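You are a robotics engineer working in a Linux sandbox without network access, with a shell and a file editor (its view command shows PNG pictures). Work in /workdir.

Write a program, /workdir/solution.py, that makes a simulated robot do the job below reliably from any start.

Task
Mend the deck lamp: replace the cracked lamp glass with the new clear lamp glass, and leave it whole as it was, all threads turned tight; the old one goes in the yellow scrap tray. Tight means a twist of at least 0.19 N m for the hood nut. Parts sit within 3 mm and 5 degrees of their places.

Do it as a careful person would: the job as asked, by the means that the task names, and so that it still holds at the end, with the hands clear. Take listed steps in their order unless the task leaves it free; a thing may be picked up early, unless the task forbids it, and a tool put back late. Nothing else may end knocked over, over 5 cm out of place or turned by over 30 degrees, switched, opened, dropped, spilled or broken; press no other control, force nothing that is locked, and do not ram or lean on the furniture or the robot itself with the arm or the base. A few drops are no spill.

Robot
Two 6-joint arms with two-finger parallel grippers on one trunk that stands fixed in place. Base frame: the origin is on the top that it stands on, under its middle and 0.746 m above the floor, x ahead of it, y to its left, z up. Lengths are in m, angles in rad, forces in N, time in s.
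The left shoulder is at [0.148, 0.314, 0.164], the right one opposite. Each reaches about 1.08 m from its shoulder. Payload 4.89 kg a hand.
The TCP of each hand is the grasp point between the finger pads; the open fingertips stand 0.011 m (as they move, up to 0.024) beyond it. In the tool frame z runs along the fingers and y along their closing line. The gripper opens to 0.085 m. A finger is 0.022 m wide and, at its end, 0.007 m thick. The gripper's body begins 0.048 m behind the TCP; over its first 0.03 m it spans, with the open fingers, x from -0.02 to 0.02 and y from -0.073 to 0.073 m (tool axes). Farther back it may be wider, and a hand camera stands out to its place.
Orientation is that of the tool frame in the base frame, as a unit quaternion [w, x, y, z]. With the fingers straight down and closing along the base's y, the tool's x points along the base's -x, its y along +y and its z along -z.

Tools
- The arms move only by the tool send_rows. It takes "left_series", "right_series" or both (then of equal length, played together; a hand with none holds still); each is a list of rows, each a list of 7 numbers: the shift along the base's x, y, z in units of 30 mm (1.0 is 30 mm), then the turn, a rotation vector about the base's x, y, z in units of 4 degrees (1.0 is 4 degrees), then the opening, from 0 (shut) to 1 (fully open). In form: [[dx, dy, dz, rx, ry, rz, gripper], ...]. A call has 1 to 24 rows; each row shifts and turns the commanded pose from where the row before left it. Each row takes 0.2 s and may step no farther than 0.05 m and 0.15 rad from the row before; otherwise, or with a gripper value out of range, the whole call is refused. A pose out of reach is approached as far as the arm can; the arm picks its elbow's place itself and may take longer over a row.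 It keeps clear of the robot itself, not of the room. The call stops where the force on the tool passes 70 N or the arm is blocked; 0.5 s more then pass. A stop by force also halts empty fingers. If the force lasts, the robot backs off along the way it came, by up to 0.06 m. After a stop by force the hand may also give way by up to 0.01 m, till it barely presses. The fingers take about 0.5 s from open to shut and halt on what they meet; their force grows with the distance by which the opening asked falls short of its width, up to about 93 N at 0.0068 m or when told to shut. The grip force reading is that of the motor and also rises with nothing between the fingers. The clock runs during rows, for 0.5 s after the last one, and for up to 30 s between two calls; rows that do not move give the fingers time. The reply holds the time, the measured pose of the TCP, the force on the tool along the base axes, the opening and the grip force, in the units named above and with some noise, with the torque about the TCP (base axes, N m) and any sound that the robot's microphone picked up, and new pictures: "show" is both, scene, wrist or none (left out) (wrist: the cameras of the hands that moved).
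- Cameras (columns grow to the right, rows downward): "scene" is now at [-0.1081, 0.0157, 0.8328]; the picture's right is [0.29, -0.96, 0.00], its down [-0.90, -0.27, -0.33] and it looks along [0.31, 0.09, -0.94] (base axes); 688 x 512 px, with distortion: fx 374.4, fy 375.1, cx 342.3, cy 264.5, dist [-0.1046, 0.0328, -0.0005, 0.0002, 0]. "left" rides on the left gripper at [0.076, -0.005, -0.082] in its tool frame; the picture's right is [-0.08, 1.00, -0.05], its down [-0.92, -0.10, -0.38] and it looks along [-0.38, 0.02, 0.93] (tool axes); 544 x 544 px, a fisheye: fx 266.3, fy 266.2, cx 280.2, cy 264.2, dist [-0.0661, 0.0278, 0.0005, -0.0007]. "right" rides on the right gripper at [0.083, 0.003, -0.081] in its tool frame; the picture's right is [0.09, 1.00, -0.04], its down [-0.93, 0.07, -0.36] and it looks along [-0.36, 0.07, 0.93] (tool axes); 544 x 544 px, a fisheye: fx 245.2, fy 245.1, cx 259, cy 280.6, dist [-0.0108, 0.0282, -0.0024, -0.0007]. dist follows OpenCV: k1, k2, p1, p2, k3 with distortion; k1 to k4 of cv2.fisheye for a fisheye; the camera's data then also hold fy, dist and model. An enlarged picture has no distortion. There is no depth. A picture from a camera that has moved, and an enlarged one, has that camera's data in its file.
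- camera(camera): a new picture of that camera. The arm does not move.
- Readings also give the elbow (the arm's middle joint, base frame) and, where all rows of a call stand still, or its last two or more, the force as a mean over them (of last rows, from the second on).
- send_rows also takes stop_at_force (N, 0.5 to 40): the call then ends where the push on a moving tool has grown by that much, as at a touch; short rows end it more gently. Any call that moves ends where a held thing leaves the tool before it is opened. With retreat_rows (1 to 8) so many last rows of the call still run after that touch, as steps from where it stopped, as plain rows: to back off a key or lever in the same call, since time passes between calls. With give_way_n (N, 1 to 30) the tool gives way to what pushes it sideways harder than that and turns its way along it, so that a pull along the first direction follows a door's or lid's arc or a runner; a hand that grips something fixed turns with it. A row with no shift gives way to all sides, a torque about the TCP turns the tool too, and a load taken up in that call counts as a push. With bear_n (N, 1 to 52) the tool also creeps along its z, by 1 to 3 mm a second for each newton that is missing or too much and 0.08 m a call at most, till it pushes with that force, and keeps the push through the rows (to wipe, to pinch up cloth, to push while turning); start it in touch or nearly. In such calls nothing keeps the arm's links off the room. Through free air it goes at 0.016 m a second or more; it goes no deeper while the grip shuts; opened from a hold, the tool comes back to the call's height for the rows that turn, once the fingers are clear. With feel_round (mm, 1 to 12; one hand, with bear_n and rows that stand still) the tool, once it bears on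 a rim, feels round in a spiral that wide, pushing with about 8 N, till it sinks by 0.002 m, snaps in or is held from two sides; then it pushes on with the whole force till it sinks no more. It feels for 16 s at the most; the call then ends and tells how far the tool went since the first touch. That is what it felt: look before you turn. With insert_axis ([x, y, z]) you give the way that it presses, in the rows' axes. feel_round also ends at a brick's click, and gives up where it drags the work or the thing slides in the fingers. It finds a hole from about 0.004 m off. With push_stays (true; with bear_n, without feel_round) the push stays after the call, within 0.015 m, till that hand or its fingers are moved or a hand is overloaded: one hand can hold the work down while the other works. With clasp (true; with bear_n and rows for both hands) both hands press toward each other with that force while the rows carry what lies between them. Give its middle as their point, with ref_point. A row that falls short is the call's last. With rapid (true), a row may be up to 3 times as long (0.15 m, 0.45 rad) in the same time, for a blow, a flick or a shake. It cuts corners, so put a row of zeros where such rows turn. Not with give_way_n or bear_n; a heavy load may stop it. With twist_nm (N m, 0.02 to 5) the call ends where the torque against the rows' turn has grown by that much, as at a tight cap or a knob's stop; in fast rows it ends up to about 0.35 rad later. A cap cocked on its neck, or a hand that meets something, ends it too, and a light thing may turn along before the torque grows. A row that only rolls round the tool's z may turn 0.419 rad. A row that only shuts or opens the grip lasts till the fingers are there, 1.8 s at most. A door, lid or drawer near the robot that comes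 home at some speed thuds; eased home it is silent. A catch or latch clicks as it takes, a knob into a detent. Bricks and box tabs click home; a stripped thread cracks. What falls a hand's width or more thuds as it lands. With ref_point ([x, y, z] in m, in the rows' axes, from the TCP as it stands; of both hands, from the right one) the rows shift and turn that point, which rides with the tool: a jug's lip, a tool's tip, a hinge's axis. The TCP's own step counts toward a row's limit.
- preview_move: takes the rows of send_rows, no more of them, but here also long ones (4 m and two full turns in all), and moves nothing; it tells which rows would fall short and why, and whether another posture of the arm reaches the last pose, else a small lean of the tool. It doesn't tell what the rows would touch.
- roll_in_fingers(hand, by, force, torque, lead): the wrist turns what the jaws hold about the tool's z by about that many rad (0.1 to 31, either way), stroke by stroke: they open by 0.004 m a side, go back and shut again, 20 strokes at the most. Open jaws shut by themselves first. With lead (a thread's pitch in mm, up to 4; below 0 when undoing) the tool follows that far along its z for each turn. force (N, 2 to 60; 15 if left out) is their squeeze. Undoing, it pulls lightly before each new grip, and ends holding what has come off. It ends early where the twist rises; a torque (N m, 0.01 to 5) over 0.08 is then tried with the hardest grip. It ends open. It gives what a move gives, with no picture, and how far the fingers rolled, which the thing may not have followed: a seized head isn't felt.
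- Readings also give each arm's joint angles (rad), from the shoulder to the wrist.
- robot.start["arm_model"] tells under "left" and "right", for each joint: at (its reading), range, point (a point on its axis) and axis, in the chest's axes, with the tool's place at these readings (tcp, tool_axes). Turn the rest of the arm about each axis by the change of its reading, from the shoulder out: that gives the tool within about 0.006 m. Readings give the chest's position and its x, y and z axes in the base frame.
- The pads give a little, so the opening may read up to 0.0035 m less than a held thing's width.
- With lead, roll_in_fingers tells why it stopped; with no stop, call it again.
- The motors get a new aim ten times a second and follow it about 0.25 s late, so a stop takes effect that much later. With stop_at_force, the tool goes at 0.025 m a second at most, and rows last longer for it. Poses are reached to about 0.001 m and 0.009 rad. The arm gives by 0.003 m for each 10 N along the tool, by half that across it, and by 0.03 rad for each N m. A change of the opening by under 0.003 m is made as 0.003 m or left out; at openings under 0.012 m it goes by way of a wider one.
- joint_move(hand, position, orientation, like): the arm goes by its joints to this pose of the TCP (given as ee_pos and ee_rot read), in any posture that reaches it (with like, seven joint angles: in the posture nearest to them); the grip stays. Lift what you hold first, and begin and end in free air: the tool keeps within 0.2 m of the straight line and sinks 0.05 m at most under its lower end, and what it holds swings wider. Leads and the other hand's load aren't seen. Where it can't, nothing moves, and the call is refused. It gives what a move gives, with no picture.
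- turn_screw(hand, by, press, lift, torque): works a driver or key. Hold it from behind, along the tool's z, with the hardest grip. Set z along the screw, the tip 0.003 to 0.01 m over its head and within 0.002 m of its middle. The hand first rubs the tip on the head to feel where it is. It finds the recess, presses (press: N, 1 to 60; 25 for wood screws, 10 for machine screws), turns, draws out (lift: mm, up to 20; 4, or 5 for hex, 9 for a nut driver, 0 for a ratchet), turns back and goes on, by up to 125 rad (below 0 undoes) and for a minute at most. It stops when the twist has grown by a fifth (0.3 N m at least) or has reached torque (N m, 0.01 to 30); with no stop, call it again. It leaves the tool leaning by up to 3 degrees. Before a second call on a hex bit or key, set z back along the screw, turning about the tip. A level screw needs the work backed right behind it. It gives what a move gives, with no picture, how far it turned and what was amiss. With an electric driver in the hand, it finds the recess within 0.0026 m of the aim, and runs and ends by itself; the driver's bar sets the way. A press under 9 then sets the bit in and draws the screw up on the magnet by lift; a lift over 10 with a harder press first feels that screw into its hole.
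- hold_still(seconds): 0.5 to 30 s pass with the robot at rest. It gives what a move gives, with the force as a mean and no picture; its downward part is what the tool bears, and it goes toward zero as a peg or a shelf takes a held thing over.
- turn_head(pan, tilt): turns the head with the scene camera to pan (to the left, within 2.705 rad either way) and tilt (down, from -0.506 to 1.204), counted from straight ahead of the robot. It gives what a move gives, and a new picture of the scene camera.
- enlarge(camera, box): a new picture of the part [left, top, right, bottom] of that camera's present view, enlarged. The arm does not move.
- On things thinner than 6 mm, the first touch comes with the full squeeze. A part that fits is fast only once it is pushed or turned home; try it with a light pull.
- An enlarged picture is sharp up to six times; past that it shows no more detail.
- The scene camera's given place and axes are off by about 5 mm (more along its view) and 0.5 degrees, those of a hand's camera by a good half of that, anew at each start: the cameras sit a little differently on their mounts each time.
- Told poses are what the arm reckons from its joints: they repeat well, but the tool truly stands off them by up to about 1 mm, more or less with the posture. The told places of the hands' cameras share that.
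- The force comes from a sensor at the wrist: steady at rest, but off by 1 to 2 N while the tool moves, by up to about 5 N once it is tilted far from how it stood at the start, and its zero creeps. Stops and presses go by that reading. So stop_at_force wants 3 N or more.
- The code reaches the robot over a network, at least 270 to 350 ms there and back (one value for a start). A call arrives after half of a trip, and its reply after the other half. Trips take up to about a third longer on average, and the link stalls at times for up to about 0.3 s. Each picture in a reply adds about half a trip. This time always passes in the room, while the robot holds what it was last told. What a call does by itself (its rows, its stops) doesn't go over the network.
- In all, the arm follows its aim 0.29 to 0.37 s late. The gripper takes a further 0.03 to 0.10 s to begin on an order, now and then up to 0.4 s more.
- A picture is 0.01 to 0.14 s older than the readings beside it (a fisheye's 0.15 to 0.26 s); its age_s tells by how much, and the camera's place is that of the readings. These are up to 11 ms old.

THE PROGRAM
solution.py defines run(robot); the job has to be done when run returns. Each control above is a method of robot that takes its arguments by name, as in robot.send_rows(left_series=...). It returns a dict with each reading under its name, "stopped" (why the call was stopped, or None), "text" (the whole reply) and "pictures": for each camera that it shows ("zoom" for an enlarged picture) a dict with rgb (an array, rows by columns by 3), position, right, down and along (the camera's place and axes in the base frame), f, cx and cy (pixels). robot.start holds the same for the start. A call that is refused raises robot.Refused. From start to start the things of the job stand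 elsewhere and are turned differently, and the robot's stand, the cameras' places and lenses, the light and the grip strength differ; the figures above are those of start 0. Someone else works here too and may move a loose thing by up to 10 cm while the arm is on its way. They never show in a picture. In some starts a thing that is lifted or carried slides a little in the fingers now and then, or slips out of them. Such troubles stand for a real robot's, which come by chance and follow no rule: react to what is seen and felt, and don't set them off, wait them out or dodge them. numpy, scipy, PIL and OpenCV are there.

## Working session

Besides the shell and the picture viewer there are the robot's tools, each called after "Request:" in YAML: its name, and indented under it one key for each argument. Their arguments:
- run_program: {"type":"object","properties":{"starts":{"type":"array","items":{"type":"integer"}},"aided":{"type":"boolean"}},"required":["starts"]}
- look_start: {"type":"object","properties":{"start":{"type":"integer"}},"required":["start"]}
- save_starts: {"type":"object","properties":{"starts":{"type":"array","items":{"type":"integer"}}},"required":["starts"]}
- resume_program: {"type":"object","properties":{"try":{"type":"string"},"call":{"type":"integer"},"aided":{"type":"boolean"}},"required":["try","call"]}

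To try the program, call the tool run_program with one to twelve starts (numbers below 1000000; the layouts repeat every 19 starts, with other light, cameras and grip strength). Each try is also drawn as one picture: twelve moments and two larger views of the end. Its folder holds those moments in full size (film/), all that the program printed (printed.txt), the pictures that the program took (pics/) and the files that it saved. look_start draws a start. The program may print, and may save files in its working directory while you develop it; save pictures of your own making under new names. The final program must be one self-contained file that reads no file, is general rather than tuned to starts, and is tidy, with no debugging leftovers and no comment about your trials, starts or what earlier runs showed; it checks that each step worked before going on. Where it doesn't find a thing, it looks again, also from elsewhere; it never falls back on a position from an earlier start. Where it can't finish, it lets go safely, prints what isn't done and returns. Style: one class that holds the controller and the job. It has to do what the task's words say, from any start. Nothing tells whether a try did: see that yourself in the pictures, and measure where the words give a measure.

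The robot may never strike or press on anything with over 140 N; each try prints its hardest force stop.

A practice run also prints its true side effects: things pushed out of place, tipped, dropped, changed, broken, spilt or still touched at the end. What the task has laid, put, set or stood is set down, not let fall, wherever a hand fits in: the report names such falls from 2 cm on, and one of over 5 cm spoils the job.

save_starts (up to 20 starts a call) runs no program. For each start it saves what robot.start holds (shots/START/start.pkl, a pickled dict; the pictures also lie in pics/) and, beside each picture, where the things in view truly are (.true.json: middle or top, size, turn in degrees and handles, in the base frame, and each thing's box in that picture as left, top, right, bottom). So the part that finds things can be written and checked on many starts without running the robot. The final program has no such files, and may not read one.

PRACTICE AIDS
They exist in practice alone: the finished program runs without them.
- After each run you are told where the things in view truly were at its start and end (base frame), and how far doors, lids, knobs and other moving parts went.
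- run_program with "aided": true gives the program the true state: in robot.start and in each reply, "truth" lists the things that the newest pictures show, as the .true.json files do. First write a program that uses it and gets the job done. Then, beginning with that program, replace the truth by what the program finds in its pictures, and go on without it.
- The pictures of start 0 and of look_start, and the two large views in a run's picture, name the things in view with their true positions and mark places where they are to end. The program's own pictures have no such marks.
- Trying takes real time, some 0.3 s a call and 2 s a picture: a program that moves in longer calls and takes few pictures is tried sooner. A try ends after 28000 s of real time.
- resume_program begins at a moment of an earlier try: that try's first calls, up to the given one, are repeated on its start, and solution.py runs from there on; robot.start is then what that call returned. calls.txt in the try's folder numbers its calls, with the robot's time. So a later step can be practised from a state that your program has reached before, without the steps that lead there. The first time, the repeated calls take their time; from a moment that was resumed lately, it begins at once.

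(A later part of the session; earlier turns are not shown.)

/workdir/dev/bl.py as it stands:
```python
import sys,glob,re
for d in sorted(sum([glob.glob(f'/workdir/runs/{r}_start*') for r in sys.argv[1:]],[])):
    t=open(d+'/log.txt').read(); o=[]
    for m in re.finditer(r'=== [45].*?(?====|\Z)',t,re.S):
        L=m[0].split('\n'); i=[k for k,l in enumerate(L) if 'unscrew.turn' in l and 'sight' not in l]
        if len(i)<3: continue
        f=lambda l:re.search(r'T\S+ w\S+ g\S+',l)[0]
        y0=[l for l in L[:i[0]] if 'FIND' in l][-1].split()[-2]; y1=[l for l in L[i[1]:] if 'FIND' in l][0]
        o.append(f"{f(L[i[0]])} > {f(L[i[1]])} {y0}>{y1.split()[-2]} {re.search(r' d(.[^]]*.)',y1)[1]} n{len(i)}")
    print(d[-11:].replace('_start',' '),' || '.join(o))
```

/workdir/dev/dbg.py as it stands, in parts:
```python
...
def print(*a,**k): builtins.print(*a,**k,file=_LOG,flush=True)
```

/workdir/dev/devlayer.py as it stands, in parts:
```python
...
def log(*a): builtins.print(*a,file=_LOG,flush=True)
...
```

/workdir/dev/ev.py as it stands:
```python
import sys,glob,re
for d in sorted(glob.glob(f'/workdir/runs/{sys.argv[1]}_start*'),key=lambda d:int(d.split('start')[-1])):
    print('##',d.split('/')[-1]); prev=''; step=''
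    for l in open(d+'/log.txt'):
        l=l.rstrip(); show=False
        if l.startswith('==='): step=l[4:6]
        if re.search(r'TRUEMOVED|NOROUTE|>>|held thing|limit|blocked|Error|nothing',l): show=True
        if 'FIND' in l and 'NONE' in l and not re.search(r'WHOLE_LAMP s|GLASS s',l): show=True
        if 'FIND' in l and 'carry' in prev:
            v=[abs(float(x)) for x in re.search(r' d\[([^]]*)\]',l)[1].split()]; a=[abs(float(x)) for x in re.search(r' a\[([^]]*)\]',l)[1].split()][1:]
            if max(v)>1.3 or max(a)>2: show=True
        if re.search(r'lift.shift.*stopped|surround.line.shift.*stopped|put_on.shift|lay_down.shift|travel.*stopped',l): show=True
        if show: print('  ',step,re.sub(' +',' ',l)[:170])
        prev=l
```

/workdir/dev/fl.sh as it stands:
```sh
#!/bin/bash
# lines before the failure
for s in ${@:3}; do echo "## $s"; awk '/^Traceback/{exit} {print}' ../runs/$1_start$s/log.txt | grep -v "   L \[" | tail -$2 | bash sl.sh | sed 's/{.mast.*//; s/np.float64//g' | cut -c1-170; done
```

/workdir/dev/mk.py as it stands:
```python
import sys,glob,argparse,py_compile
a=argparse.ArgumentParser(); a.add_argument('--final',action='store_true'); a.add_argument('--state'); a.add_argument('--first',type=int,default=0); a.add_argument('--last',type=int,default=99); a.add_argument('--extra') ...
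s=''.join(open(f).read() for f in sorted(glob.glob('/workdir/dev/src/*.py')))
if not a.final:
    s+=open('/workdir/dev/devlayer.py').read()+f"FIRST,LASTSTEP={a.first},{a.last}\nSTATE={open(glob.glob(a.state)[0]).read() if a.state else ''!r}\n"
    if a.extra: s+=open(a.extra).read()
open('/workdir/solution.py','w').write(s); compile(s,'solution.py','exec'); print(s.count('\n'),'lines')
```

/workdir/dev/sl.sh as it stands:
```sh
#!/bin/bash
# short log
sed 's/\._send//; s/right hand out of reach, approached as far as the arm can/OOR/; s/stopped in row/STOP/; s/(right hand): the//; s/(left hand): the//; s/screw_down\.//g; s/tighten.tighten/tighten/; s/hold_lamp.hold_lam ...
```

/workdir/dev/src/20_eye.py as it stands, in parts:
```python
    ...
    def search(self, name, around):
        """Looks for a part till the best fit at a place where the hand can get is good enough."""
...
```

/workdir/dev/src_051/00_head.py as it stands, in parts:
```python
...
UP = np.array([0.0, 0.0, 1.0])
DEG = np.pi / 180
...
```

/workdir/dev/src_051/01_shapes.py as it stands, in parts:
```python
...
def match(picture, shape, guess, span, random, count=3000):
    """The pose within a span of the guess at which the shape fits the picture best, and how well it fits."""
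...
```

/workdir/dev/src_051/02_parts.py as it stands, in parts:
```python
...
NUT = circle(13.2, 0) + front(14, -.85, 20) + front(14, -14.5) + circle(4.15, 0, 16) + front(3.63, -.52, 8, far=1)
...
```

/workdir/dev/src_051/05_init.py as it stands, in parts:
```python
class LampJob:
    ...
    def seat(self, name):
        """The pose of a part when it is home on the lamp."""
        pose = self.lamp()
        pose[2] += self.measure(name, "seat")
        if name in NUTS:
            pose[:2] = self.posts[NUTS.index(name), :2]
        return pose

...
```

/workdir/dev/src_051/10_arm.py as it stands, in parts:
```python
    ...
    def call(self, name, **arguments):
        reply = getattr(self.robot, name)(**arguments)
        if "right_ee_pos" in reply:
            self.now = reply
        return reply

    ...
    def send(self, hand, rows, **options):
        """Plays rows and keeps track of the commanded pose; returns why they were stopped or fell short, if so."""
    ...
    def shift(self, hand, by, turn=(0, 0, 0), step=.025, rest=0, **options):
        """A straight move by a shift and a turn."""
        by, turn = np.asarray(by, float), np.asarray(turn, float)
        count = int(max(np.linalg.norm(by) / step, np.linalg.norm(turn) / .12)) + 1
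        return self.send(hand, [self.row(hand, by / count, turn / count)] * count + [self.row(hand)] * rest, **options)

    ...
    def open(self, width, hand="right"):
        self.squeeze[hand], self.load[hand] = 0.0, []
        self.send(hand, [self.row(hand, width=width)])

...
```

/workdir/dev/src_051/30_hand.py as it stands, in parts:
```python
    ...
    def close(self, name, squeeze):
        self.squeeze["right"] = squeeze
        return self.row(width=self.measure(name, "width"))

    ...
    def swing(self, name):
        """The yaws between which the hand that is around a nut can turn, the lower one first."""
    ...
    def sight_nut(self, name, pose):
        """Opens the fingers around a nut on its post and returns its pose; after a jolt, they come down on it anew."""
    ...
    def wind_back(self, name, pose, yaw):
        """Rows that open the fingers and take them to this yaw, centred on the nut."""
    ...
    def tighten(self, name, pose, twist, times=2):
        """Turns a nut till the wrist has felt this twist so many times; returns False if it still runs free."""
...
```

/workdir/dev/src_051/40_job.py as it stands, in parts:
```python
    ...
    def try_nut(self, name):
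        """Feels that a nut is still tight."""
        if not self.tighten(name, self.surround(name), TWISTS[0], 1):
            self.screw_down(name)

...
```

Request:
run_program:
  starts: [76,79,80,81,82,83,84,86,87,88,90,92]
  aided: true

```text
start 76: the program ran to its end; ended at 1238 s after 574 calls; force stops 0; side effects: none; picture: runs/051_start76/film.png
truly, at the start (base frame, m): clear lamp glass middle [0.023, 0.291, 0.032], turned -46.0 degrees; lamp hood middle [0.025, 0.157, 0.136], turned -85.0 degrees; hood nut middle [0.021, 0.212, 0.126], turned -86.0 degrees; hood nut middle [0.03, 0.103, 0.126], turned -85.0 degrees; cracked lamp glass middle [0.025, 0.157, 0.076], turned -85.0 degrees; yellow scrap tray top [0.171, -0.118, -0.002], turned -91.0 degrees; leaflet middle [0.354, 0.244, 0.119], turned -85.0 degrees; scrap tray middle [0.171, -0.118, 0.009], turned -91.0 degrees; deck lamp middle [0.025, 0.157, 0.063], turned -85.0 degrees
truly, at the end (base frame, m): clear lamp glass middle [0.035, 0.129, 0.076], turned 16.0 degrees; lamp hood middle [0.035, 0.129, 0.136], turned -88.0 degrees; hood nut middle [0.033, 0.184, 0.126], turned -11.0 degrees; hood nut middle [0.037, 0.074, 0.126], turned 80.0 degrees; cracked lamp glass middle [0.172, -0.115, 0.036], turned -65.0 degrees; yellow scrap tray top [0.171, -0.118, -0.002], turned -91.0 degrees
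The lamp is mended and the cracked glass is in the tray.

start 79: the program ran to its end; ended at 1034 s after 497 calls; force stops 0; side effects: none; picture: runs/051_start79/film.png
truly, at the start (base frame, m): clear lamp glass middle [0.142, 0.208, 0.04], turned -124.0 degrees; lamp hood middle [0.137, 0.054, 0.154], turned -91.0 degrees; hood nut middle [0.138, 0.115, 0.143], turned -91.0 degrees; hood nut middle [0.137, -0.006, 0.143], turned -91.0 degrees; cracked lamp glass middle [0.137, 0.054, 0.088], turned -91.0 degrees; yellow scrap tray top [0.095, -0.238, 0.003], turned -105.0 degrees; leaflet middle [0.476, 0.133, 0.123], turned -91.0 degrees
truly, at the end (base frame, m): clear lamp glass middle [0.137, 0.05, 0.088], turned -158.0 degrees; lamp hood middle [0.136, 0.051, 0.154], turned -95.0 degrees; hood nut middle [0.141, 0.11, 0.143], turned -155.0 degrees; hood nut middle [0.132, -0.01, 0.143], turned -162.0 degrees; cracked lamp glass middle [0.072, -0.215, 0.044], turned -69.0 degrees; yellow scrap tray top [0.095, -0.238, 0.003], turned -105.0 degrees
The lamp is mended and the cracked glass is in the tray.

start 80: the program ran to its end; ended at 1024 s after 478 calls; force stops 0; side effects: none; picture: runs/051_start80/film.png
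truly, at the start (base frame, m): clear lamp glass middle [0.187, 0.347, 0.041], turned -91.0 degrees; lamp hood middle [0.145, 0.147, 0.159], turned -91.0 degrees; hood nut middle [0.146, 0.209, 0.148], turned -91.0 degrees; hood nut middle [0.145, 0.085, 0.148], turned -91.0 degrees; cracked lamp glass middle [0.145, 0.147, 0.091], turned -91.0 degrees; yellow scrap tray top [0.142, -0.143, 0.003], turned -91.0 degrees; leaflet middle [0.444, 0.144, 0.122], turned -91.0 degrees; deck lamp middle [0.145, 0.147, 0.076], turned -91.0 degrees
truly, at the end (base frame, m): clear lamp glass middle [0.149, 0.142, 0.091], turned -124.0 degrees; lamp hood middle [0.148, 0.141, 0.159], turned -94.0 degrees; hood nut middle [0.154, 0.205, 0.148], turned -7.0 degrees; hood nut middle [0.146, 0.08, 0.148], turned 117.0 degrees; cracked lamp glass middle [0.145, -0.144, 0.046], turned -90.0 degrees; yellow scrap tray top [0.142, -0.143, 0.003], turned -91.0 degrees
The lamp is mended and the cracked glass is in the tray.

start 81: the program ran to its end; ended at 1057 s after 462 calls; force stops 0; side effects: none; picture: runs/051_start81/film.png
truly, at the start (base frame, m): clear lamp glass middle [0.076, 0.186, 0.034], turned -101.0 degrees; lamp hood middle [0.142, 0.046, 0.141], turned -94.0 degrees; hood nut middle [0.147, 0.103, 0.131], turned -94.0 degrees; hood nut middle [0.138, -0.011, 0.131], turned -94.0 degrees; cracked lamp glass middle [0.142, 0.046, 0.079], turned -94.0 degrees; yellow scrap tray top [0.124, -0.188, -0.001], turned -88.0 degrees; leaflet middle [0.372, 0.068, 0.126], turned -100.0 degrees
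truly, at the end (base frame, m): clear lamp glass middle [0.144, 0.044, 0.079], turned -107.0 degrees; lamp hood middle [0.144, 0.044, 0.141], turned -96.0 degrees; hood nut middle [0.15, 0.1, 0.131], turned 158.0 degrees; hood nut middle [0.138, -0.013, 0.131], turned 178.0 degrees; cracked lamp glass middle [0.127, -0.184, 0.038], turned -60.0 degrees; yellow scrap tray top [0.124, -0.188, -0.001], turned -88.0 degrees
The lamp is mended and the cracked glass is in the tray.

start 82: the program ran to its end; ended at 1235 s after 538 calls; force stops 0; side effects: none; picture: runs/051_start82/film.png
truly, at the start (base frame, m): clear lamp glass middle [0.172, 0.339, 0.04], turned -89.0 degrees; lamp hood middle [0.134, 0.138, 0.158], turned -89.0 degrees; hood nut middle [0.133, 0.201, 0.147], turned -89.0 degrees; hood nut middle [0.135, 0.076, 0.147], turned -89.0 degrees; cracked lamp glass middle [0.134, 0.138, 0.089], turned -89.0 degrees; yellow scrap tray top [0.138, -0.152, 0.0], turned -89.0 degrees; leaflet middle [0.433, 0.142, 0.13], turned -89.0 degrees
truly, at the end (base frame, m): clear lamp glass middle [0.137, 0.136, 0.089], turned -118.0 degrees; lamp hood middle [0.138, 0.136, 0.158], turned -90.0 degrees; hood nut middle [0.138, 0.198, 0.147], turned -162.0 degrees; hood nut middle [0.139, 0.073, 0.147], turned -158.0 degrees; cracked lamp glass middle [0.135, -0.149, 0.044], turned -90.0 degrees; yellow scrap tray top [0.138, -0.152, 0.0], turned -89.0 degrees
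The lamp is mended and the cracked glass is in the tray.

start 83: the program ran to its end; ended at 1144 s after 500 calls; force stops 0; side effects: none; picture: runs/051_start83/film.png
truly, at the start (base frame, m): clear lamp glass middle [0.075, 0.229, 0.033], turned -85.0 degrees; lamp hood middle [0.138, 0.04, 0.135], turned -94.0 degrees; hood nut middle [0.142, 0.094, 0.125], turned -94.0 degrees; hood nut middle [0.134, -0.014, 0.125], turned -94.0 degrees; cracked lamp glass middle [0.138, 0.04, 0.076], turned -94.0 degrees; yellow scrap tray top [0.057, -0.234, -0.001], turned -96.0 degrees
truly, at the end (base frame, m): clear lamp glass middle [0.14, 0.038, 0.076], turned -91.0 degrees; lamp hood middle [0.139, 0.038, 0.135], turned -95.0 degrees; hood nut middle [0.146, 0.091, 0.125], turned -125.0 degrees; hood nut middle [0.135, -0.016, 0.125], turned 178.0 degrees; cracked lamp glass middle [0.028, -0.22, 0.036], turned -90.0 degrees; yellow scrap tray top [0.057, -0.234, -0.001], turned -96.0 degrees
The lamp is mended and the cracked glass is in the tray.

start 84: the program ran to its end; ended at 1208 s after 495 calls; force stops 0; side effects: none; picture: runs/051_start84/film.png
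truly, at the start (base frame, m): clear lamp glass middle [0.116, 0.224, 0.038], turned -111.0 degrees; lamp hood middle [0.139, 0.039, 0.15], turned -95.0 degrees; hood nut middle [0.144, 0.099, 0.14], turned -95.0 degrees; hood nut middle [0.134, -0.02, 0.14], turned -95.0 degrees; cracked lamp glass middle [0.139, 0.039, 0.085], turned -95.0 degrees; yellow scrap tray top [0.08, -0.248, 0.001], turned -65.0 degrees; leaflet middle [0.468, 0.081, 0.12], turned -86.0 degrees
truly, at the end (base frame, m): clear lamp glass middle [0.141, 0.039, 0.085], turned -116.0 degrees; lamp hood middle [0.141, 0.039, 0.15], turned -96.0 degrees; hood nut middle [0.146, 0.097, 0.14], turned -78.0 degrees; hood nut middle [0.135, -0.021, 0.14], turned -165.0 degrees; cracked lamp glass middle [0.103, -0.217, 0.042], turned -100.0 degrees; yellow scrap tray top [0.08, -0.248, 0.001], turned -65.0 degrees
The lamp is mended and the cracked glass is in the tray.

start 86: the program ran to its end; ended at 1286 s after 567 calls; force stops 0; side effects: none; picture: runs/051_start86/film.png
truly, at the start (base frame, m): clear lamp glass middle [0.237, 0.158, 0.037], turned -116.0 degrees; lamp hood middle [0.151, 0.033, 0.14], turned -96.0 degrees; hood nut middle [0.156, 0.087, 0.13], turned -96.0 degrees; hood nut middle [0.145, -0.022, 0.13], turned -96.0 degrees; cracked lamp glass middle [0.151, 0.033, 0.08], turned -96.0 degrees; yellow scrap tray top [0.109, -0.202, 0.003], turned -128.0 degrees; leaflet middle [0.437, 0.025, 0.129], turned -107.0 degrees
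truly, at the end (base frame, m): clear lamp glass middle [0.152, 0.031, 0.08], turned -123.0 degrees; lamp hood middle [0.152, 0.031, 0.14], turned -97.0 degrees; hood nut middle [0.158, 0.085, 0.13], turned 9.0 degrees; hood nut middle [0.145, -0.023, 0.13], turned 15.0 degrees; cracked lamp glass middle [0.1, -0.188, 0.041], turned -60.0 degrees; yellow scrap tray top [0.109, -0.202, 0.003], turned -128.0 degrees; deck lamp middle [0.151, 0.031, 0.067], turned -97.0 degrees; scrap tray middle [0.109, -0.202, 0.014], turned -128.0 degrees; leaflet middle [0.437, 0.025, 0.129], turned -107.0 degrees
Stopped: the left nut does not get tight. Not done: screw on the left nut; try the right nut once more; take the hands away.

start 87: the program ran to its end; ended at 1169 s after 528 calls; force stops 0; side effects: none; picture: runs/051_start87/film.png
truly, at the start (base frame, m): clear lamp glass middle [0.199, 0.217, 0.032], turned -83.0 degrees; lamp hood middle [0.15, 0.027, 0.144], turned -93.0 degrees; hood nut middle [0.153, 0.087, 0.134], turned -93.0 degrees; hood nut middle [0.147, -0.033, 0.134], turned -93.0 degrees; cracked lamp glass middle [0.15, 0.027, 0.079], turned -93.0 degrees; yellow scrap tray top [0.115, -0.228, -0.006], turned -118.0 degrees; leaflet middle [0.386, 0.059, 0.125], turned -87.0 degrees
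truly, at the end (base frame, m): clear lamp glass middle [0.153, 0.024, 0.079], turned -85.0 degrees; lamp hood middle [0.153, 0.024, 0.144], turned -92.0 degrees; hood nut middle [0.157, 0.084, 0.134], turned -88.0 degrees; hood nut middle [0.152, -0.036, 0.134], turned -132.0 degrees; cracked lamp glass middle [0.096, -0.208, 0.035], turned -90.0 degrees; yellow scrap tray top [0.115, -0.228, -0.006], turned -118.0 degrees
The lamp is mended and the cracked glass is in the tray.

start 88: the program ran to its end; ended at 1244 s after 533 calls; force stops 0; side effects: none; picture: runs/051_start88/film.png
truly, at the start (base frame, m): clear lamp glass middle [0.107, 0.297, 0.033], turned -59.0 degrees; lamp hood middle [0.136, 0.151, 0.136], turned -89.0 degrees; hood nut middle [0.135, 0.205, 0.127], turned -89.0 degrees; hood nut middle [0.138, 0.096, 0.127], turned -89.0 degrees; cracked lamp glass middle [0.136, 0.151, 0.076], turned -89.0 degrees; yellow scrap tray top [0.089, -0.147, -0.001], turned -83.0 degrees; leaflet middle [0.47, 0.209, 0.118], turned -107.0 degrees; deck lamp middle [0.136, 0.151, 0.064], turned -89.0 degrees
truly, at the end (base frame, m): clear lamp glass middle [0.141, 0.148, 0.076], turned -102.0 degrees; lamp hood middle [0.142, 0.148, 0.136], turned -88.0 degrees; hood nut middle [0.14, 0.203, 0.127], turned -176.0 degrees; hood nut middle [0.145, 0.094, 0.127], turned 74.0 degrees; cracked lamp glass middle [0.088, -0.148, 0.037], turned -60.0 degrees; yellow scrap tray top [0.089, -0.147, -0.001], turned -83.0 degrees
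The lamp is mended and the cracked glass is in the tray.

start 90: the program ran to its end; ended at 1205 s after 526 calls; force stops 0; side effects: none; picture: runs/051_start90/film.png
truly, at the start (base frame, m): clear lamp glass middle [0.082, 0.29, 0.029], turned -122.0 degrees; lamp hood middle [0.14, 0.143, 0.133], turned -90.0 degrees; hood nut middle [0.141, 0.198, 0.123], turned -90.0 degrees; hood nut middle [0.14, 0.087, 0.123], turned -90.0 degrees; cracked lamp glass middle [0.14, 0.143, 0.073], turned -90.0 degrees; yellow scrap tray top [0.166, -0.035, -0.005], turned -93.0 degrees; leaflet middle [0.425, 0.096, 0.114], turned -72.0 degrees
truly, at the end (base frame, m): clear lamp glass middle [0.142, 0.136, 0.073], turned -128.0 degrees; lamp hood middle [0.142, 0.137, 0.133], turned -96.0 degrees; hood nut middle [0.148, 0.191, 0.124], turned 64.0 degrees; hood nut middle [0.137, 0.081, 0.124], turned 166.0 degrees; cracked lamp glass middle [0.167, -0.032, 0.033], turned -90.0 degrees; yellow scrap tray top [0.166, -0.035, -0.005], turned -93.0 degrees
The lamp is mended and the cracked glass is in the tray.

start 92: the program ran to its end; ended at 1200 s after 533 calls; force stops 0; side effects: none; picture: runs/051_start92/film.png
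truly, at the start (base frame, m): clear lamp glass middle [0.213, 0.354, 0.032], turned -76.0 degrees; lamp hood middle [0.091, 0.142, 0.141], turned -91.0 degrees; hood nut middle [0.092, 0.2, 0.131], turned -91.0 degrees; hood nut middle [0.09, 0.085, 0.131], turned -91.0 degrees; cracked lamp glass middle [0.091, 0.141, 0.078], turned -91.0 degrees; yellow scrap tray top [0.184, -0.104, -0.003], turned -82.0 degrees; leaflet middle [0.39, 0.279, 0.119], turned -99.0 degrees; scrap tray middle [0.184, -0.104, 0.009], turned -82.0 degrees; deck lamp middle [0.091, 0.142, 0.065], turned -91.0 degrees
truly, at the end (base frame, m): clear lamp glass middle [0.092, 0.14, 0.078], turned -91.0 degrees; lamp hood middle [0.092, 0.141, 0.141], turned -91.0 degrees; hood nut middle [0.092, 0.198, 0.131], turned 73.0 degrees; hood nut middle [0.091, 0.083, 0.131], turned 142.0 degrees; cracked lamp glass middle [0.184, -0.105, 0.037], turned -69.0 degrees; yellow scrap tray top [0.184, -0.104, -0.003], turned -82.0 degrees
The lamp is mended and the cracked glass is in the tray.
```

```bash
cd /workdir/dev; cat > ti.sh <<'E'
for d in ../runs/$1_start*; do echo -n "${d##*start} "; awk '/^=== 11/,0' $d/log.txt | grep -E "^===|tighten.tighten r|try_nut.tighten r|FIND NUT" | python3 -c "
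import sys,re
o='';prev='';last=None
for l in sys.stdin:
    if l.startswith('==='): o+=' |'
    elif 'FIND' in l:
        y=int(l.split()[-2][1:]) if 'err' in l else 0
        if 'tighten' in prev: o+=f' {(last-y+180)%360-180}'+('T' if 'torque asked' in prev else '?')
        last=y
    prev=l
print(o)"; done
E
bash ti.sh 051; bash ti.sh 047; python3 ev.py 051 | grep -v HOODED_LAMP | cut -c1-150; bash fl.sh 051 75 86 | grep -v "HOLD\|sight_nut.open\|SWING" | cut -c1-130 | tail -22;  python3 bl.py 051 | grep " 86 "
```

```text
76  | 11T 11? 2T | 17T 7T | 2T |
79  | 12T 3T | 16T 1T | 0T |
80  | 9T 13T | 10T 10T | 0T |
81  | 16? 3T 5T | 25T 2T | 6T |
82  | 31T -2T | 11T -1? 0? 0? 0? 0? 0? 0? | 1T |
83  | 17? 9T 4T | 11T 3T | 10T |
84  | 19T 2T | 9? 2T 0T | 2T |
86  | 28T -1? 0? 0? 0? 0? 0? 0? | 4? 0? 0? 0? 0? 0? 1? 0? 0? 1? 0? 0? 0? 0? 0?
87  | 8? 8T 3T | 13T 4T | 3T |
88  | 17? 9T 3T | 10T 4T | 0T |
90  | 7? 8T 9T | 11T 4T | 5T |
92  | 8T 5T | 17T -6T | 3T |
123  | 16? 17? 3T 2T | 8T 2T | 1T |
66  | 6T 5T | 16T -2T | 5T |
74  | 20T 2T | 5? 1? 0? 0? 0? 3T -3T | 1T |
75  | 15T 3T | 9T 10T | 2T |
76 
77  | 17? 16T 2T | 19T -4T | 2T |
78  | 11? 3T 4T | 7? 9? 3T 2T | 10T |
## 051_start76
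   0   >> the left upper arm leant on something, up to 26 N
   2   TRUEMOVED lamp hood [0.028 0.155 0.136] [0.035 0.13 0.136]
   2   TRUEMOVED cracked lamp glass [0.029 0.155 0.076] [0.036 0.13 0.076]
   2   TRUEMOVED deck lamp [0.028 0.155 0.063] [0.035 0.13 0.063]
   10 305 FIND HOOD r ok 0.63 [35.6 128.3 176.9] a[4.7 -0.0 -0.1] s0.880 d[0.4 -0.1 -2.0] err[0.6 0.3 -1.6] y-85 t0
   13  >> right hand out of reach, approached as far as the arm can: row 1 (row 1: the arm would meet the other arm; short by 0.028 m and 0.017 rad)
## 051_start79
   8  249 FIND GLASS r NONE 0.36 [72.7 -216.0 82.0] a[-89.7 0.0 0.0] s0.962 d[2.3 1.1 0.0] err[0.7 -1.0 -4.0] y-69 t0
   8  250 FIND LYING_GLASS r NONE 0.42 [166.3 -178.9 28.3] a[75.3 0.0 90.0] s0.962 d[95.0 14.2 0.0] err[94.3 36.1 -57.7] y-69 t0
   8  251 FIND LYING_GLASS r NONE 0.32 [165.5 -181.5 28.3] a[75.2 0.0 90.0] s0.962 d[-0.7 -2.6 0.0] err[93.5 33.5 -57.7] y-69 t0
   8  253 FIND GLASS r NONE 0.05 [16.5 -92.2 82.0] a[-89.7 0.0 0.0] s0.962 d[-82.4 149.6 0.0] err[-55.5 122.8 -4.0] y-69 t0
   8  254 FIND GLASS r NONE 0.07 [12.6 -88.6 82.0] a[-89.7 0.0 0.0] s0.962 d[-3.9 3.6 0.0] err[-59.4 126.4 -4.0] y-69 t0
   8  256 FIND LYING_GLASS r NONE 0.25 [75.2 -163.5 28.3] a[75.3 0.0 90.0] s0.962 d[-1.7 0.2 0.0] err[3.2 51.5 -57.7] y-69 t0
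   8  258 FIND GLASS r NONE 0.18 [72.2 -192.6 82.0] a[-89.7 0.0 0.0] s0.962 d[0.9 -150.0 0.0] err[0.2 22.4 -4.0] y-69 t0
   8  259 FIND GLASS r NONE 0.24 [70.1 -198.3 82.0] a[-89.7 0.0 0.0] s0.962 d[-2.0 -5.7 0.0] err[-1.9 16.7 -4.0] y-69 t0
   8  263 FIND GLASS r NONE 0.30 [288.1 -152.2 82.0] a[-89.7 0.0 0.0] s0.962 d[69.1 -17.7 0.0] err[216.1 62.8 -4.0] y-69 t0
   8  264 FIND GLASS r NONE 0.16 [293.2 -149.0 82.0] a[-89.7 0.0 0.0] s0.962 d[5.1 3.2 0.0] err[221.2 66.0 -4.0] y-69 t0
   8  266 FIND LYING_GLASS r NONE 0.31 [172.2 -278.1 28.3] a[-16.4 0.0 90.0] s0.962 d[-1.4 -0.6 0.0] err[100.2 -63.1 -57.7] y-69 t0
   10 295 FIND HOOD r ok 0.57 [137.9 53.4 195.0] a[-2.1 -0.1 0.1] s0.962 d[0.4 -0.5 -2.0] err[-0.1 0.4 -0.4] y-92 t0
## 051_start80
## 051_start81
## 051_start82
## 051_start83
   10  TRUEMOVED lamp hood [ 0.297 -0.177 0.023] [ 0.325 -0.229 0.023]
   10 254 FIND HOOD r NONE 0.04 [305.3 -165.1 11.3] a[-28.3 0.0 0.0] s0.860 d[9.3 11.2 2.7] err[-19.7 63.9 3.8] y-119 t0
## 051_start84
## 051_start86
   12  raise RuntimeError(f"the {name} does not get tight")
   12 RuntimeError: the left nut does not get tight
## 051_start87
   4  119 [264] lay_down.carry.travel r p[216.0 -112.0 163.3] y90.2 [ 0.2 -0.3] F[-1.2 0.1 0.5] T0.03 w21.6 g0 stopped in row 7 (right hand): the held
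   4   >> heard: thud
   10 293 FIND HOOD r ok 0.51 [150.6 23.6 184.1] a[1.3 1.0 -1.5] s0.954 d[-0.8 -1.1 -2.7] err[0.6 -0.4 -0.6] y-88 t0
   12 406 [887] put_on.put_on.carry.travel r p[246.9 -234.4 73.7] y87.9 [0.1 0.1] F[ 0.1 0. -0.4] T0.0 w21.6 g0 stopped in row 7 (right hand): the hel
## 051_start88
   10 286 FIND HOOD r ok 0.61 [139.3 149.0 178.5] a[6.2 0.0 0.6] s0.873 d[-0.2 0.4 -1.7] err[0.3 -0.0 -0.3] y-84 t1
## 051_start90
   7  244 FIND GLASS r ok 0.74 [167.7 -32.3 120.5] a[-90.2 0.1 0.4] s0.883 d[0.3 0.2 -5.0] err[0.7 -0.3 -0.5] y-90 t0
## 051_start92
   13  >> right hand out of reach, approached as far as the arm can: row 1 (row 1: the arm would meet the other arm; short by 0.035 m and 0.035 rad)
530 [1216] tighten r p[158.9 85.3 150.7] y80.8 F[-0.3 -0.1 -0.8] T0.04 w36.8 g0 
532 FIND NUT r ok 0.81 [158.7 85.3 136.6] d[-0.1 0.2 0.0] err[0.7 0.3 -0.4] y9 t0
534 FIND NUT r ok 0.81 [158.8 85.3 136.5] d[0.2 -0.2 0.2] err[0.8 0.3 -0.5] y9 t0
537 [1224] turn r p[158.8 84.8 150.7] y128.9 F[-0.4 -0.2 -1.3] T0.01 w23.7 g16 
538 [1225] turn r p[158.7 85.0 150.7] y120.4 F[ 0. 0.1 -1. ] T-0.06 w22.7 g15 STOP 4 TWIST
540 FIND NUT r ok 0.82 [158.7 85.2 136.9] d[-0.1 -0.1 0.6] err[0.7 0.2 -0.1] y9 t0
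543 [1230] tighten r p[158.7 84.9 150.8] y95.2 F[ 0.2 -0.2 -0.8] T0.03 w32.0 g0 
544 [1236] tighten r p[158.8 85.0 150.8] y77.7 F[-0.2 -0.7 -1.1] T0.03 w36.8 g0 
546 FIND NUT r ok 0.81 [158.9 85.2 136.7] d[0.1 -0.0 -0.2] err[0.9 0.2 -0.3] y9 t0
547 [1239] tighten r p[158.8 85.0 150.8] y94.9 F[-0.3 -0.1 -0.4] T0.04 w32.8 g0 
548 [1245] tighten r p[158.8 85.0 150.8] y77.8 F[-0.5 0. -0.8] T0.03 w36.8 g0 
550 FIND NUT r ok 0.81 [158.8 85.2 136.7] d[-0.0 -0.0 -0.0] err[0.8 0.2 -0.3] y9 t0
551 [1248] tighten r p[158.9 85.0 150.8] y95.2 F[ 0.4 -0.3 -0.7] T0.02 w32.8 g0 
552 [1254] tighten r p[158.9 85.1 150.8] y77.8 F[-0.4 0.2 -0.7] T0.02 w36.8 g0 
554 FIND NUT r ok 0.82 [158.9 85.1 136.7] d[0.0 -0.1 0.0] err[0.9 0.1 -0.3] y9 t0
555 [1258] tighten r p[158.9 85.1 150.9] y95.1 F[ 0.4 -0.1 -1.3] T0.02 w32.8 g0 
556 [1265] tighten r p[158.9 85.1 150.9] y77.7 F[ 0.2 -0.3 -1.3] T0.03 w36.8 g0 
558 FIND NUT r ok 0.82 [158.9 85.2 136.6] d[0.0 0.1 -0.1] err[0.9 0.2 -0.4] y9 t0
559 [1268] tighten r p[158.9 85.2 150.9] y95.1 F[ 0.1 -0.4 -1. ] T0.03 w32.8 g0 
560 [1274] tighten r p[158.9 85.2 150.9] y77.5 F[ 0.2 -0.2 -0.9] T0.03 w36.8 g0 
562 FIND NUT r ok 0.82 [158.9 85.3 136.6] d[0.0 0.0 0.0] err[0.9 0.3 -0.4] y9 t0
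564 FIND NUT r ok 0.83 [158.8 85.2 136.7] d[0.1 -0.0 -0.2] err[0.8 0.2 -0.3] y9 t0
051 86 T0.01 w22.4 g16 > T0.0 w22.7 g16 y-96>y-52 [-0.3 -0.1 -0.4] n30 || T0.03 w22.4 g16 > T0.0 w22.7 g16 y-96>y-53 [-0.1 0.2 0.0] n30
```

```bash
cd /workdir/dev; cat > ti.py <<'E'
import sys,re,glob
for d in sorted(sum([glob.glob(f'/workdir/runs/{r}_start*') for r in sys.argv[1:]],[])):
    o='';last=0;t0=0;pend=None
    for l in open(d+'/log.txt'):
        m=re.match(r'\d+ \[(\d+)\]',l)
        if l.startswith('===') and o: o+=' |'
        if m:
            t=int(m[1])
            if re.search(r'tighten r ',l) and re.search(r'tighten r ',prev): pend=('T' if 'torque asked' in l else '?' if t-t0<9 else 's')
            t0=t; prev=l
        if 'FIND NUT' in l and 'err' in l:
            y=int(l.split()[-2][1:])
            if pend: o+=f' {(last-y+180)%360-180}{pend}'; pend=None
            last=y
    print(d[-11:],o)
E
python3 ti.py 044 047 051 | grep "[0-9]s\|[ -][01]?"; ls ../runs/051_start86/state*; awk '/^=== 12/,0' ../runs/051_start86/log.txt | grep -B12 -m1 "tighten r" | bash sl.sh | cut -c1-120
```

```text
044_start65  6s 7T 4T | 8T 3T | 3T |
044_start71  22T 2T | 27T 0s 0s 0s 0? 0s 1T | 2T |
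047_start74  20T 2T | 5? 1? 0? 0? 0? 3T -3T | 1T |
047_start78  11s 3T 4T | 7s 9? 3T 2T | 10T |
051_start82  31T -2T | 11T -1s 0? 0? 0? 0? 0s 0? | 1T |
051_start86  28T -1? 0? 0? 0? 0? 0? 0? | 4? 0s 0? 0? 0s 0? 1? 0? 0? 1? 0? 0? 0? 0? 0?
../runs/051_start86/state_0000_s0.b64
../runs/051_start86/state_0004_s1.b64
../runs/051_start86/state_0032_s2.b64
../runs/051_start86/state_0035_s3.b64
../runs/051_start86/state_0038_s4.b64
../runs/051_start86/state_0118_s5.b64
../runs/051_start86/state_0193_s6.b64
../runs/051_start86/state_0210_s7.b64
../runs/051_start86/state_0228_s8.b64
../runs/051_start86/state_0235_s9.b64
../runs/051_start86/state_0244_puton.b64
../runs/051_start86/state_0253_s10.b64
../runs/051_start86/state_0262_puton.b64
../runs/051_start86/state_0274_s11.b64
../runs/051_start86/state_0289_puton.b64
../runs/051_start86/state_0297_screw.b64
../runs/051_start86/state_0371_tighten.b64
../runs/051_start86/state_0406_s12.b64
../runs/051_start86/state_0415_puton.b64
../runs/051_start86/state_0424_screw.b64
../runs/051_start86/state_0481_tighten.b64
../runs/051_start86/state_0510_tighten.b64
../runs/051_start86/state_0540_tighten.b64
../runs/051_start86/state_0564_fail.b64
474 [1085] turn r p[157.8 84.5 151.8] y36.0 F[-3.4 -3.7 0.4] T0.04 w22.4 g16 
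475 [1087] turn.sight_nut.open r p[157.8 84.5 151.8] y36.0 F[-0.2 -0.8 -0.6] T0.03 w32.0 g0 
476 FIND NUT r ok 0.82 [158.9 85.1 136.8] d[0.3 0.1 0.1] err[0.9 0.1 -0.2] y104 t0
 HOLD [-1.503 0.16 -0.011 -0.64 2.234 -1.273]
 SWING [ 36. 132.]
478 [1091] turn r p[158.8 84.7 151.8] y131.8 F[ 0. -0.8 -1. ] T0.04 w22.4 g16 
479 [1097] turn r p[158.3 84.9 151.6] y38.1 F[-0.1 0.5 -1.2] T-0.16 w22.4 g17 STOP 23 TWIST
480 [1098] turn.sight_nut.open r p[158.2 84.7 151.8] y38.4 F[-0. 0.1 -1.2] T0.02 w32.0 g0 
 L [ 0.5 1.6 27.5]
481 FIND NUT r ok 0.80 [158.9 85.2 136.6] d[-0.1 0.1 0.1] err[0.9 0.2 -0.4] y16 t0
 SWING [ 38. 128.]
 HOLD [-1.503 0.16 -0.011 -0.64 2.234 -1.273]
483 [1102] tighten r p[158.2 84.9 150.7] y97.2 F[ 0.1 -0.3 -1.2] T0.01 w32.0 g0 
```

```bash
cd /workdir/dev; cat > x86.py <<'E'
def rel(self):
    self.call('camera',camera='right'); p=self.pose()[0]
    n=min((t for t in self.truth if t['name']=='hood nut'),key=lambda t:np.linalg.norm(t['centre'][:2]-p[:2])); h=[t['yaw'] for t in self.truth if t['name'] in('deck lamp','lamp hood')]
    return f"nut {n['yaw']} lamp {h}"
def extra(self):
    name='left nut'; pose=self.sight_nut(name,self.seat(name)); yaw=self.swing(name)@[.35,.65]; print(rel(self))
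    for force in FORCES:
        self.send("right", self.wind_back(name, pose, yaw)); t=self.now['time']
        if force:
            r=self.call("roll_in_fingers", hand="right", by=.3, force=force, torque=.4); self.aim["right"] = self.pose()
            msg=[l for l in r['text'].split('\n') if l.startswith(('fingers','strokes','stopped'))],r['stopped']
        else:
            self.send('right',[self.close(name,.012)]); msg=[(self.now['right_wrist_torque'][2],self.now['right_grasp_force'],self.now['right_gripper_width'])]
            for i in range(10):
                self.shift('right',[0,0,0],-2*DEG*UP); msg.append(self.now['right_wrist_torque'][2])
                if msg[-1]>.4: break
        dt=self.now['time']-t
        pose = self.sight_nut(name, pose); print(force,round(dt),msg,rel(self))
FORCES=[60,60,60,0,0,60]
E
python3 mk.py --first 0 --last 0 --state ../runs/051_start86/state_0481_tighten.b64 --extra x86.py
```

```text
1531 lines
```

Request:
resume_program:
  try: "051_start86"
  call: 481
  aided: true

```text
start 86: the program ran to its end; ended at 1192 s after 54 calls; force stops 0; side effects: dl tank is still touched; picture: runs/052_start86/film.png
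truly, at the start (base frame, m): clear lamp glass middle [0.237, 0.158, 0.037], turned -116.0 degrees; lamp hood middle [0.151, 0.033, 0.14], turned -96.0 degrees; hood nut middle [0.156, 0.087, 0.13], turned -96.0 degrees; hood nut middle [0.145, -0.022, 0.13], turned -96.0 degrees; cracked lamp glass middle [0.151, 0.033, 0.08], turned -96.0 degrees; yellow scrap tray top [0.109, -0.202, 0.003], turned -128.0 degrees; leaflet middle [0.437, 0.025, 0.129], turned -107.0 degrees
truly, at the end (base frame, m): clear lamp glass middle [0.152, 0.031, 0.08], turned -123.0 degrees; lamp hood middle [0.152, 0.031, 0.14], turned -97.0 degrees; hood nut middle [0.158, 0.085, 0.13], turned 10.0 degrees; hood nut middle [0.145, -0.023, 0.13], turned 14.0 degrees; cracked lamp glass middle [0.1, -0.188, 0.041], turned -60.0 degrees; yellow scrap tray top [0.109, -0.202, 0.003], turned -128.0 degrees; deck lamp middle [0.151, 0.031, 0.067], turned -97.0 degrees; scrap tray middle [0.109, -0.202, 0.014], turned -128.0 degrees; leaflet middle [0.437, 0.025, 0.129], turned -107.0 degrees
nut 16.0 lamp [-97.0, -97.0]
60 6 (['fingers rolled: 0.297', 'strokes: 1'], None) nut 12.0 lamp [-97.0, -97.0]
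60 13 (['fingers rolled: 0.279', 'strokes: 1'], None) nut 12.0 lamp [-97.0, -97.0]
60 13 (['fingers rolled: 0.297', 'strokes: 1'], None) nut 12.0 lamp [-97.0, -97.0]
0 14 [(0.12, 54.2, 0.0244), 0.23, 0.17, 0.13, 0.08, 0.03, -0.02, -0.06, 0.15, 0.32, 0.34] nut 10.0 lamp [-97.0, -97.0]
0 14 [(-0.14, 53.2, 0.0244), 0.28, 0.21, 0.19, 0.14, 0.07, 0.03, 0.0, -0.03, 0.11, 0.3] nut 10.0 lamp [-97.0, -97.0]
60 6 (['fingers rolled: 0.297', 'strokes: 1'], None) nut 10.0 lamp [-97.0, -97.0]
The lamp is mended and the cracked glass is in the tray.
```

```bash
cd /workdir/dev; for s in 76 92; do awk '/^=== 13/,0' ../runs/051_start$s/log.txt | grep -v "   L \[" | bash sl.sh | cut -c1-140 | head -9; done; awk '/^=== 8/,/^=== 9/' ../runs/051_start79/log.txt | bash sl.sh | cut -c1-100 | awk 'NR<6 || /ok|travel/' | head -40
```

```text
=== 13 try the right nut once more
550 [1176] try_nut.surround.open r p[33.3 183.2 174.2] y100.9 F[ 0.3 -0.4 -1.3] T-0.02 w38.9 g0 
551 [1177] try_nut.surround.travel r p[33.7 178.7 179.9] y100.9 F[ 0.4 -0.4 -0.6] T-0.03 w38.9 g0 
 >> OOR: row 1 (row 1: the arm would meet the other arm; short by 0.028 m and 0.017 rad)
552 [1179] surround.travel.let_lamp_go.shift l p[-29.3 134.8 73.0] y71.5 F[-1.7 0.4 -0.9] T0.01 w0.0 g36 
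553 [1185] travel.let_lamp_go.rest.travel l p[-172.5 315.7 596.8] y-151.7 F[0.2 0.3 0.2] T-0.02 w0.0 g37 
554 [1187] travel.let_lamp_go.rest.travel l p[-185.9 344.8 689.8] y-132.0 F[0.3 0.1 0.5] T0.0 w0.0 g37 
555 [1189] try_nut.surround.travel r p[38.6 72.9 173.5] y92.3 F[ 0.1 -0.2 -0.4] T-0.02 w38.9 g0 
556 FIND NUT r ok 0.82 [37.0 73.4 131.9] d[-1.3 0.4 -0.1] err[0.0 -0.6 -1.1] y82 t0
=== 13 try the right nut once more
507 [1130] try_nut.surround.open r p[92.3 198.4 177.8] y102.3 F[ 1. 0.6 -0.5] T0.0 w40.3 g0 
508 [1131] try_nut.surround.travel r p[92.8 197.5 179.0] y102.3 F[ 0.7 0.6 -0.5] T0.0 w40.3 g0 
 >> OOR: row 1 (row 1: the arm would meet the other arm; short by 0.035 m and 0.035 rad)
509 [1134] surround.travel.let_lamp_go.shift l p[23.2 142.6 74.0] y-69.3 F[-1.3 0.5 -1.9] T-0.11 w0.0 g50 
510 [1139] travel.let_lamp_go.rest.travel l p[-172.9 328.8 656.5] y-119.2 F[ 0.1 0.3 -0.1] T-0.02 w0.0 g50 
511 [1141] travel.let_lamp_go.rest.travel l p[-185.9 345.3 690.9] y-132.0 F[0. 0. 0.3] T-0.02 w0.0 g50 
512 [1143] try_nut.surround.travel r p[92.1 83.3 179.6] y89.8 F[1. 0.3 0.3] T0.02 w40.3 g0 
513 FIND NUT r ok 0.83 [91.4 83.5 137.8] d[-1.5 -0.1 -0.4] err[0.4 0.5 -0.2] y145 t0
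=== 8 see the cracked glass in the tray
212 [443] check_scrap.rest.travel r p[360.3 -286.4 542.1] y-0.3 F[-0.2 0. 0. ] T0.0 w68.5 g0 
213 [445] check_scrap.let_lamp_go.shift l p[76.9 87.0 82.4] y102.2 F[ 0. 2.8 -1.5] T-0.33 w0.0 g26 
214 [452] check_scrap.let_lamp_go.rest.travel l p[97.5 154.2 214.8] y-178.4 F[ 0.7 1.1 -1.4] T-0.08 
215 [456] check_scrap.let_lamp_go.rest.travel l p[-185.6 344.6 690.7] y-131.7 F[ 0.4 0.5 -0.9] T0.02
217 FIND GLASS s ok 0.64 [70.8 -218.0 82.0] d[-1.1 -3.1 0.0] err[-1.2 -3.0 -4.0] y-69 t0
218 FIND GLASS s ok 0.53 [70.3 -218.2 82.0] d[-0.6 -0.2 0.0] err[-1.7 -3.2 -4.0] y-69 t0
219 FIND GLASS s ok 0.59 [70.6 -218.1 82.0] d[-1.3 -3.2 0.0] err[-1.4 -3.1 -4.0] y-69 t0
220 FIND GLASS s ok 0.53 [70.2 -218.2 82.0] d[-0.3 -0.1 0.0] err[-1.8 -3.2 -4.0] y-69 t0
221 FIND GLASS s ok 0.63 [70.8 -217.8 82.0] d[-1.1 -2.9 0.0] err[-1.2 -2.8 -4.0] y-69 t0
222 FIND GLASS s ok 0.52 [70.2 -218.2 82.0] d[-0.6 -0.4 0.0] err[-1.8 -3.2 -4.0] y-69 t0
225 FIND LYING_GLASS s ok 0.43 [-20.6 -349.6 28.3] a[-269.7 0.0 90.0] s0.962 d[-92.5 -134.7 0.0] err
227 FIND GLASS s ok 0.49 [129.0 52.4 82.0] d[57.1 117.3 0.0] err[-13.0 -155.6 -0.0] y-124 t0
229 FIND GLASS s ok 0.52 [128.9 52.3 82.0] d[-93.0 -32.8 0.0] err[-13.1 -155.7 -0.0] y-124 t0
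231 FIND GLASS s ok 0.61 [71.9 -218.0 82.0] d[-150.0 -3.1 0.0] err[-0.1 -3.0 -4.0] y-69 t0
232 FIND GLASS s ok 0.54 [70.4 -218.1 82.0] d[-1.5 -0.1 0.0] err[-1.6 -3.1 -4.0] y-69 t0
233 FIND GLASS s ok 0.65 [70.7 -217.7 82.0] d[-1.2 147.2 0.0] err[-1.3 -2.7 -4.0] y-69 t0
234 FIND GLASS s ok 0.53 [70.3 -218.2 82.0] d[-0.5 -0.5 0.0] err[-1.7 -3.2 -4.0] y-69 t0
237 FIND LYING_GLASS s ok 0.45 [122.9 52.8 28.3] a[-162.0 0.0 90.0] s0.962 d[51.0 117.7 0.0] err[-19
239 FIND LYING_GLASS s ok 0.45 [122.9 53.2 28.3] a[-162.7 0.0 90.0] s0.962 d[-99.0 -31.9 0.0] err[-1
243 FIND LYING_GLASS s ok 0.44 [-75.9 -466.9 28.3] a[-1.4 0.0 90.0] s0.962 d[-147.8 -102.0 0.0] err[
247 [488] check_scrap.search.scans.travel r p[72.1 -115.6 250.0] y89.9 F[ 0. -0.3 0.3] T0.02 w68.5 g
248 FIND GLASS r ok 0.72 [70.3 -217.1 82.0] d[-0.9 -24.0 0.0] err[-1.7 -2.1 -4.0] y-69 t0
252 [495] check_scrap.search.scans.travel r p[171.8 -215.5 249.8] y19.9 F[ 0.2 -0.6 0.4] T0.0 w68.5 
255 FIND LYING_GLASS r ok 0.42 [76.9 -163.7 28.3] a[73.6 0.0 90.0] s0.962 d[-22.0 78.0 0.0] err[4.9 
257 [502] check_scrap.search.scans.travel r p[71.7 34.9 250.3] y89.8 F[-0.2 -0.3 0.5] T0.02 w68.5 g0
260 FIND LYING_GLASS r ok 0.43 [27.9 -176.4 28.3] a[-195.0 0.0 90.0] s0.962 d[-43.3 -133.8 0.0] err[
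261 FIND LYING_GLASS r ok 0.44 [27.9 -176.6 28.3] a[-194.9 0.0 90.0] s0.962 d[0.0 -0.1 0.0] err[-44.
262 [509] check_scrap.search.scans.travel r p[152.2 -95.8 250.0] y150.1 F[-0.4 -0.2 0.7] T0.02 w68.5
265 FIND LYING_GLASS r ok 0.47 [173.5 -277.5 28.3] a[-15.5 0.0 90.0] s0.962 d[-45.5 -143.0 0.0] err[
```

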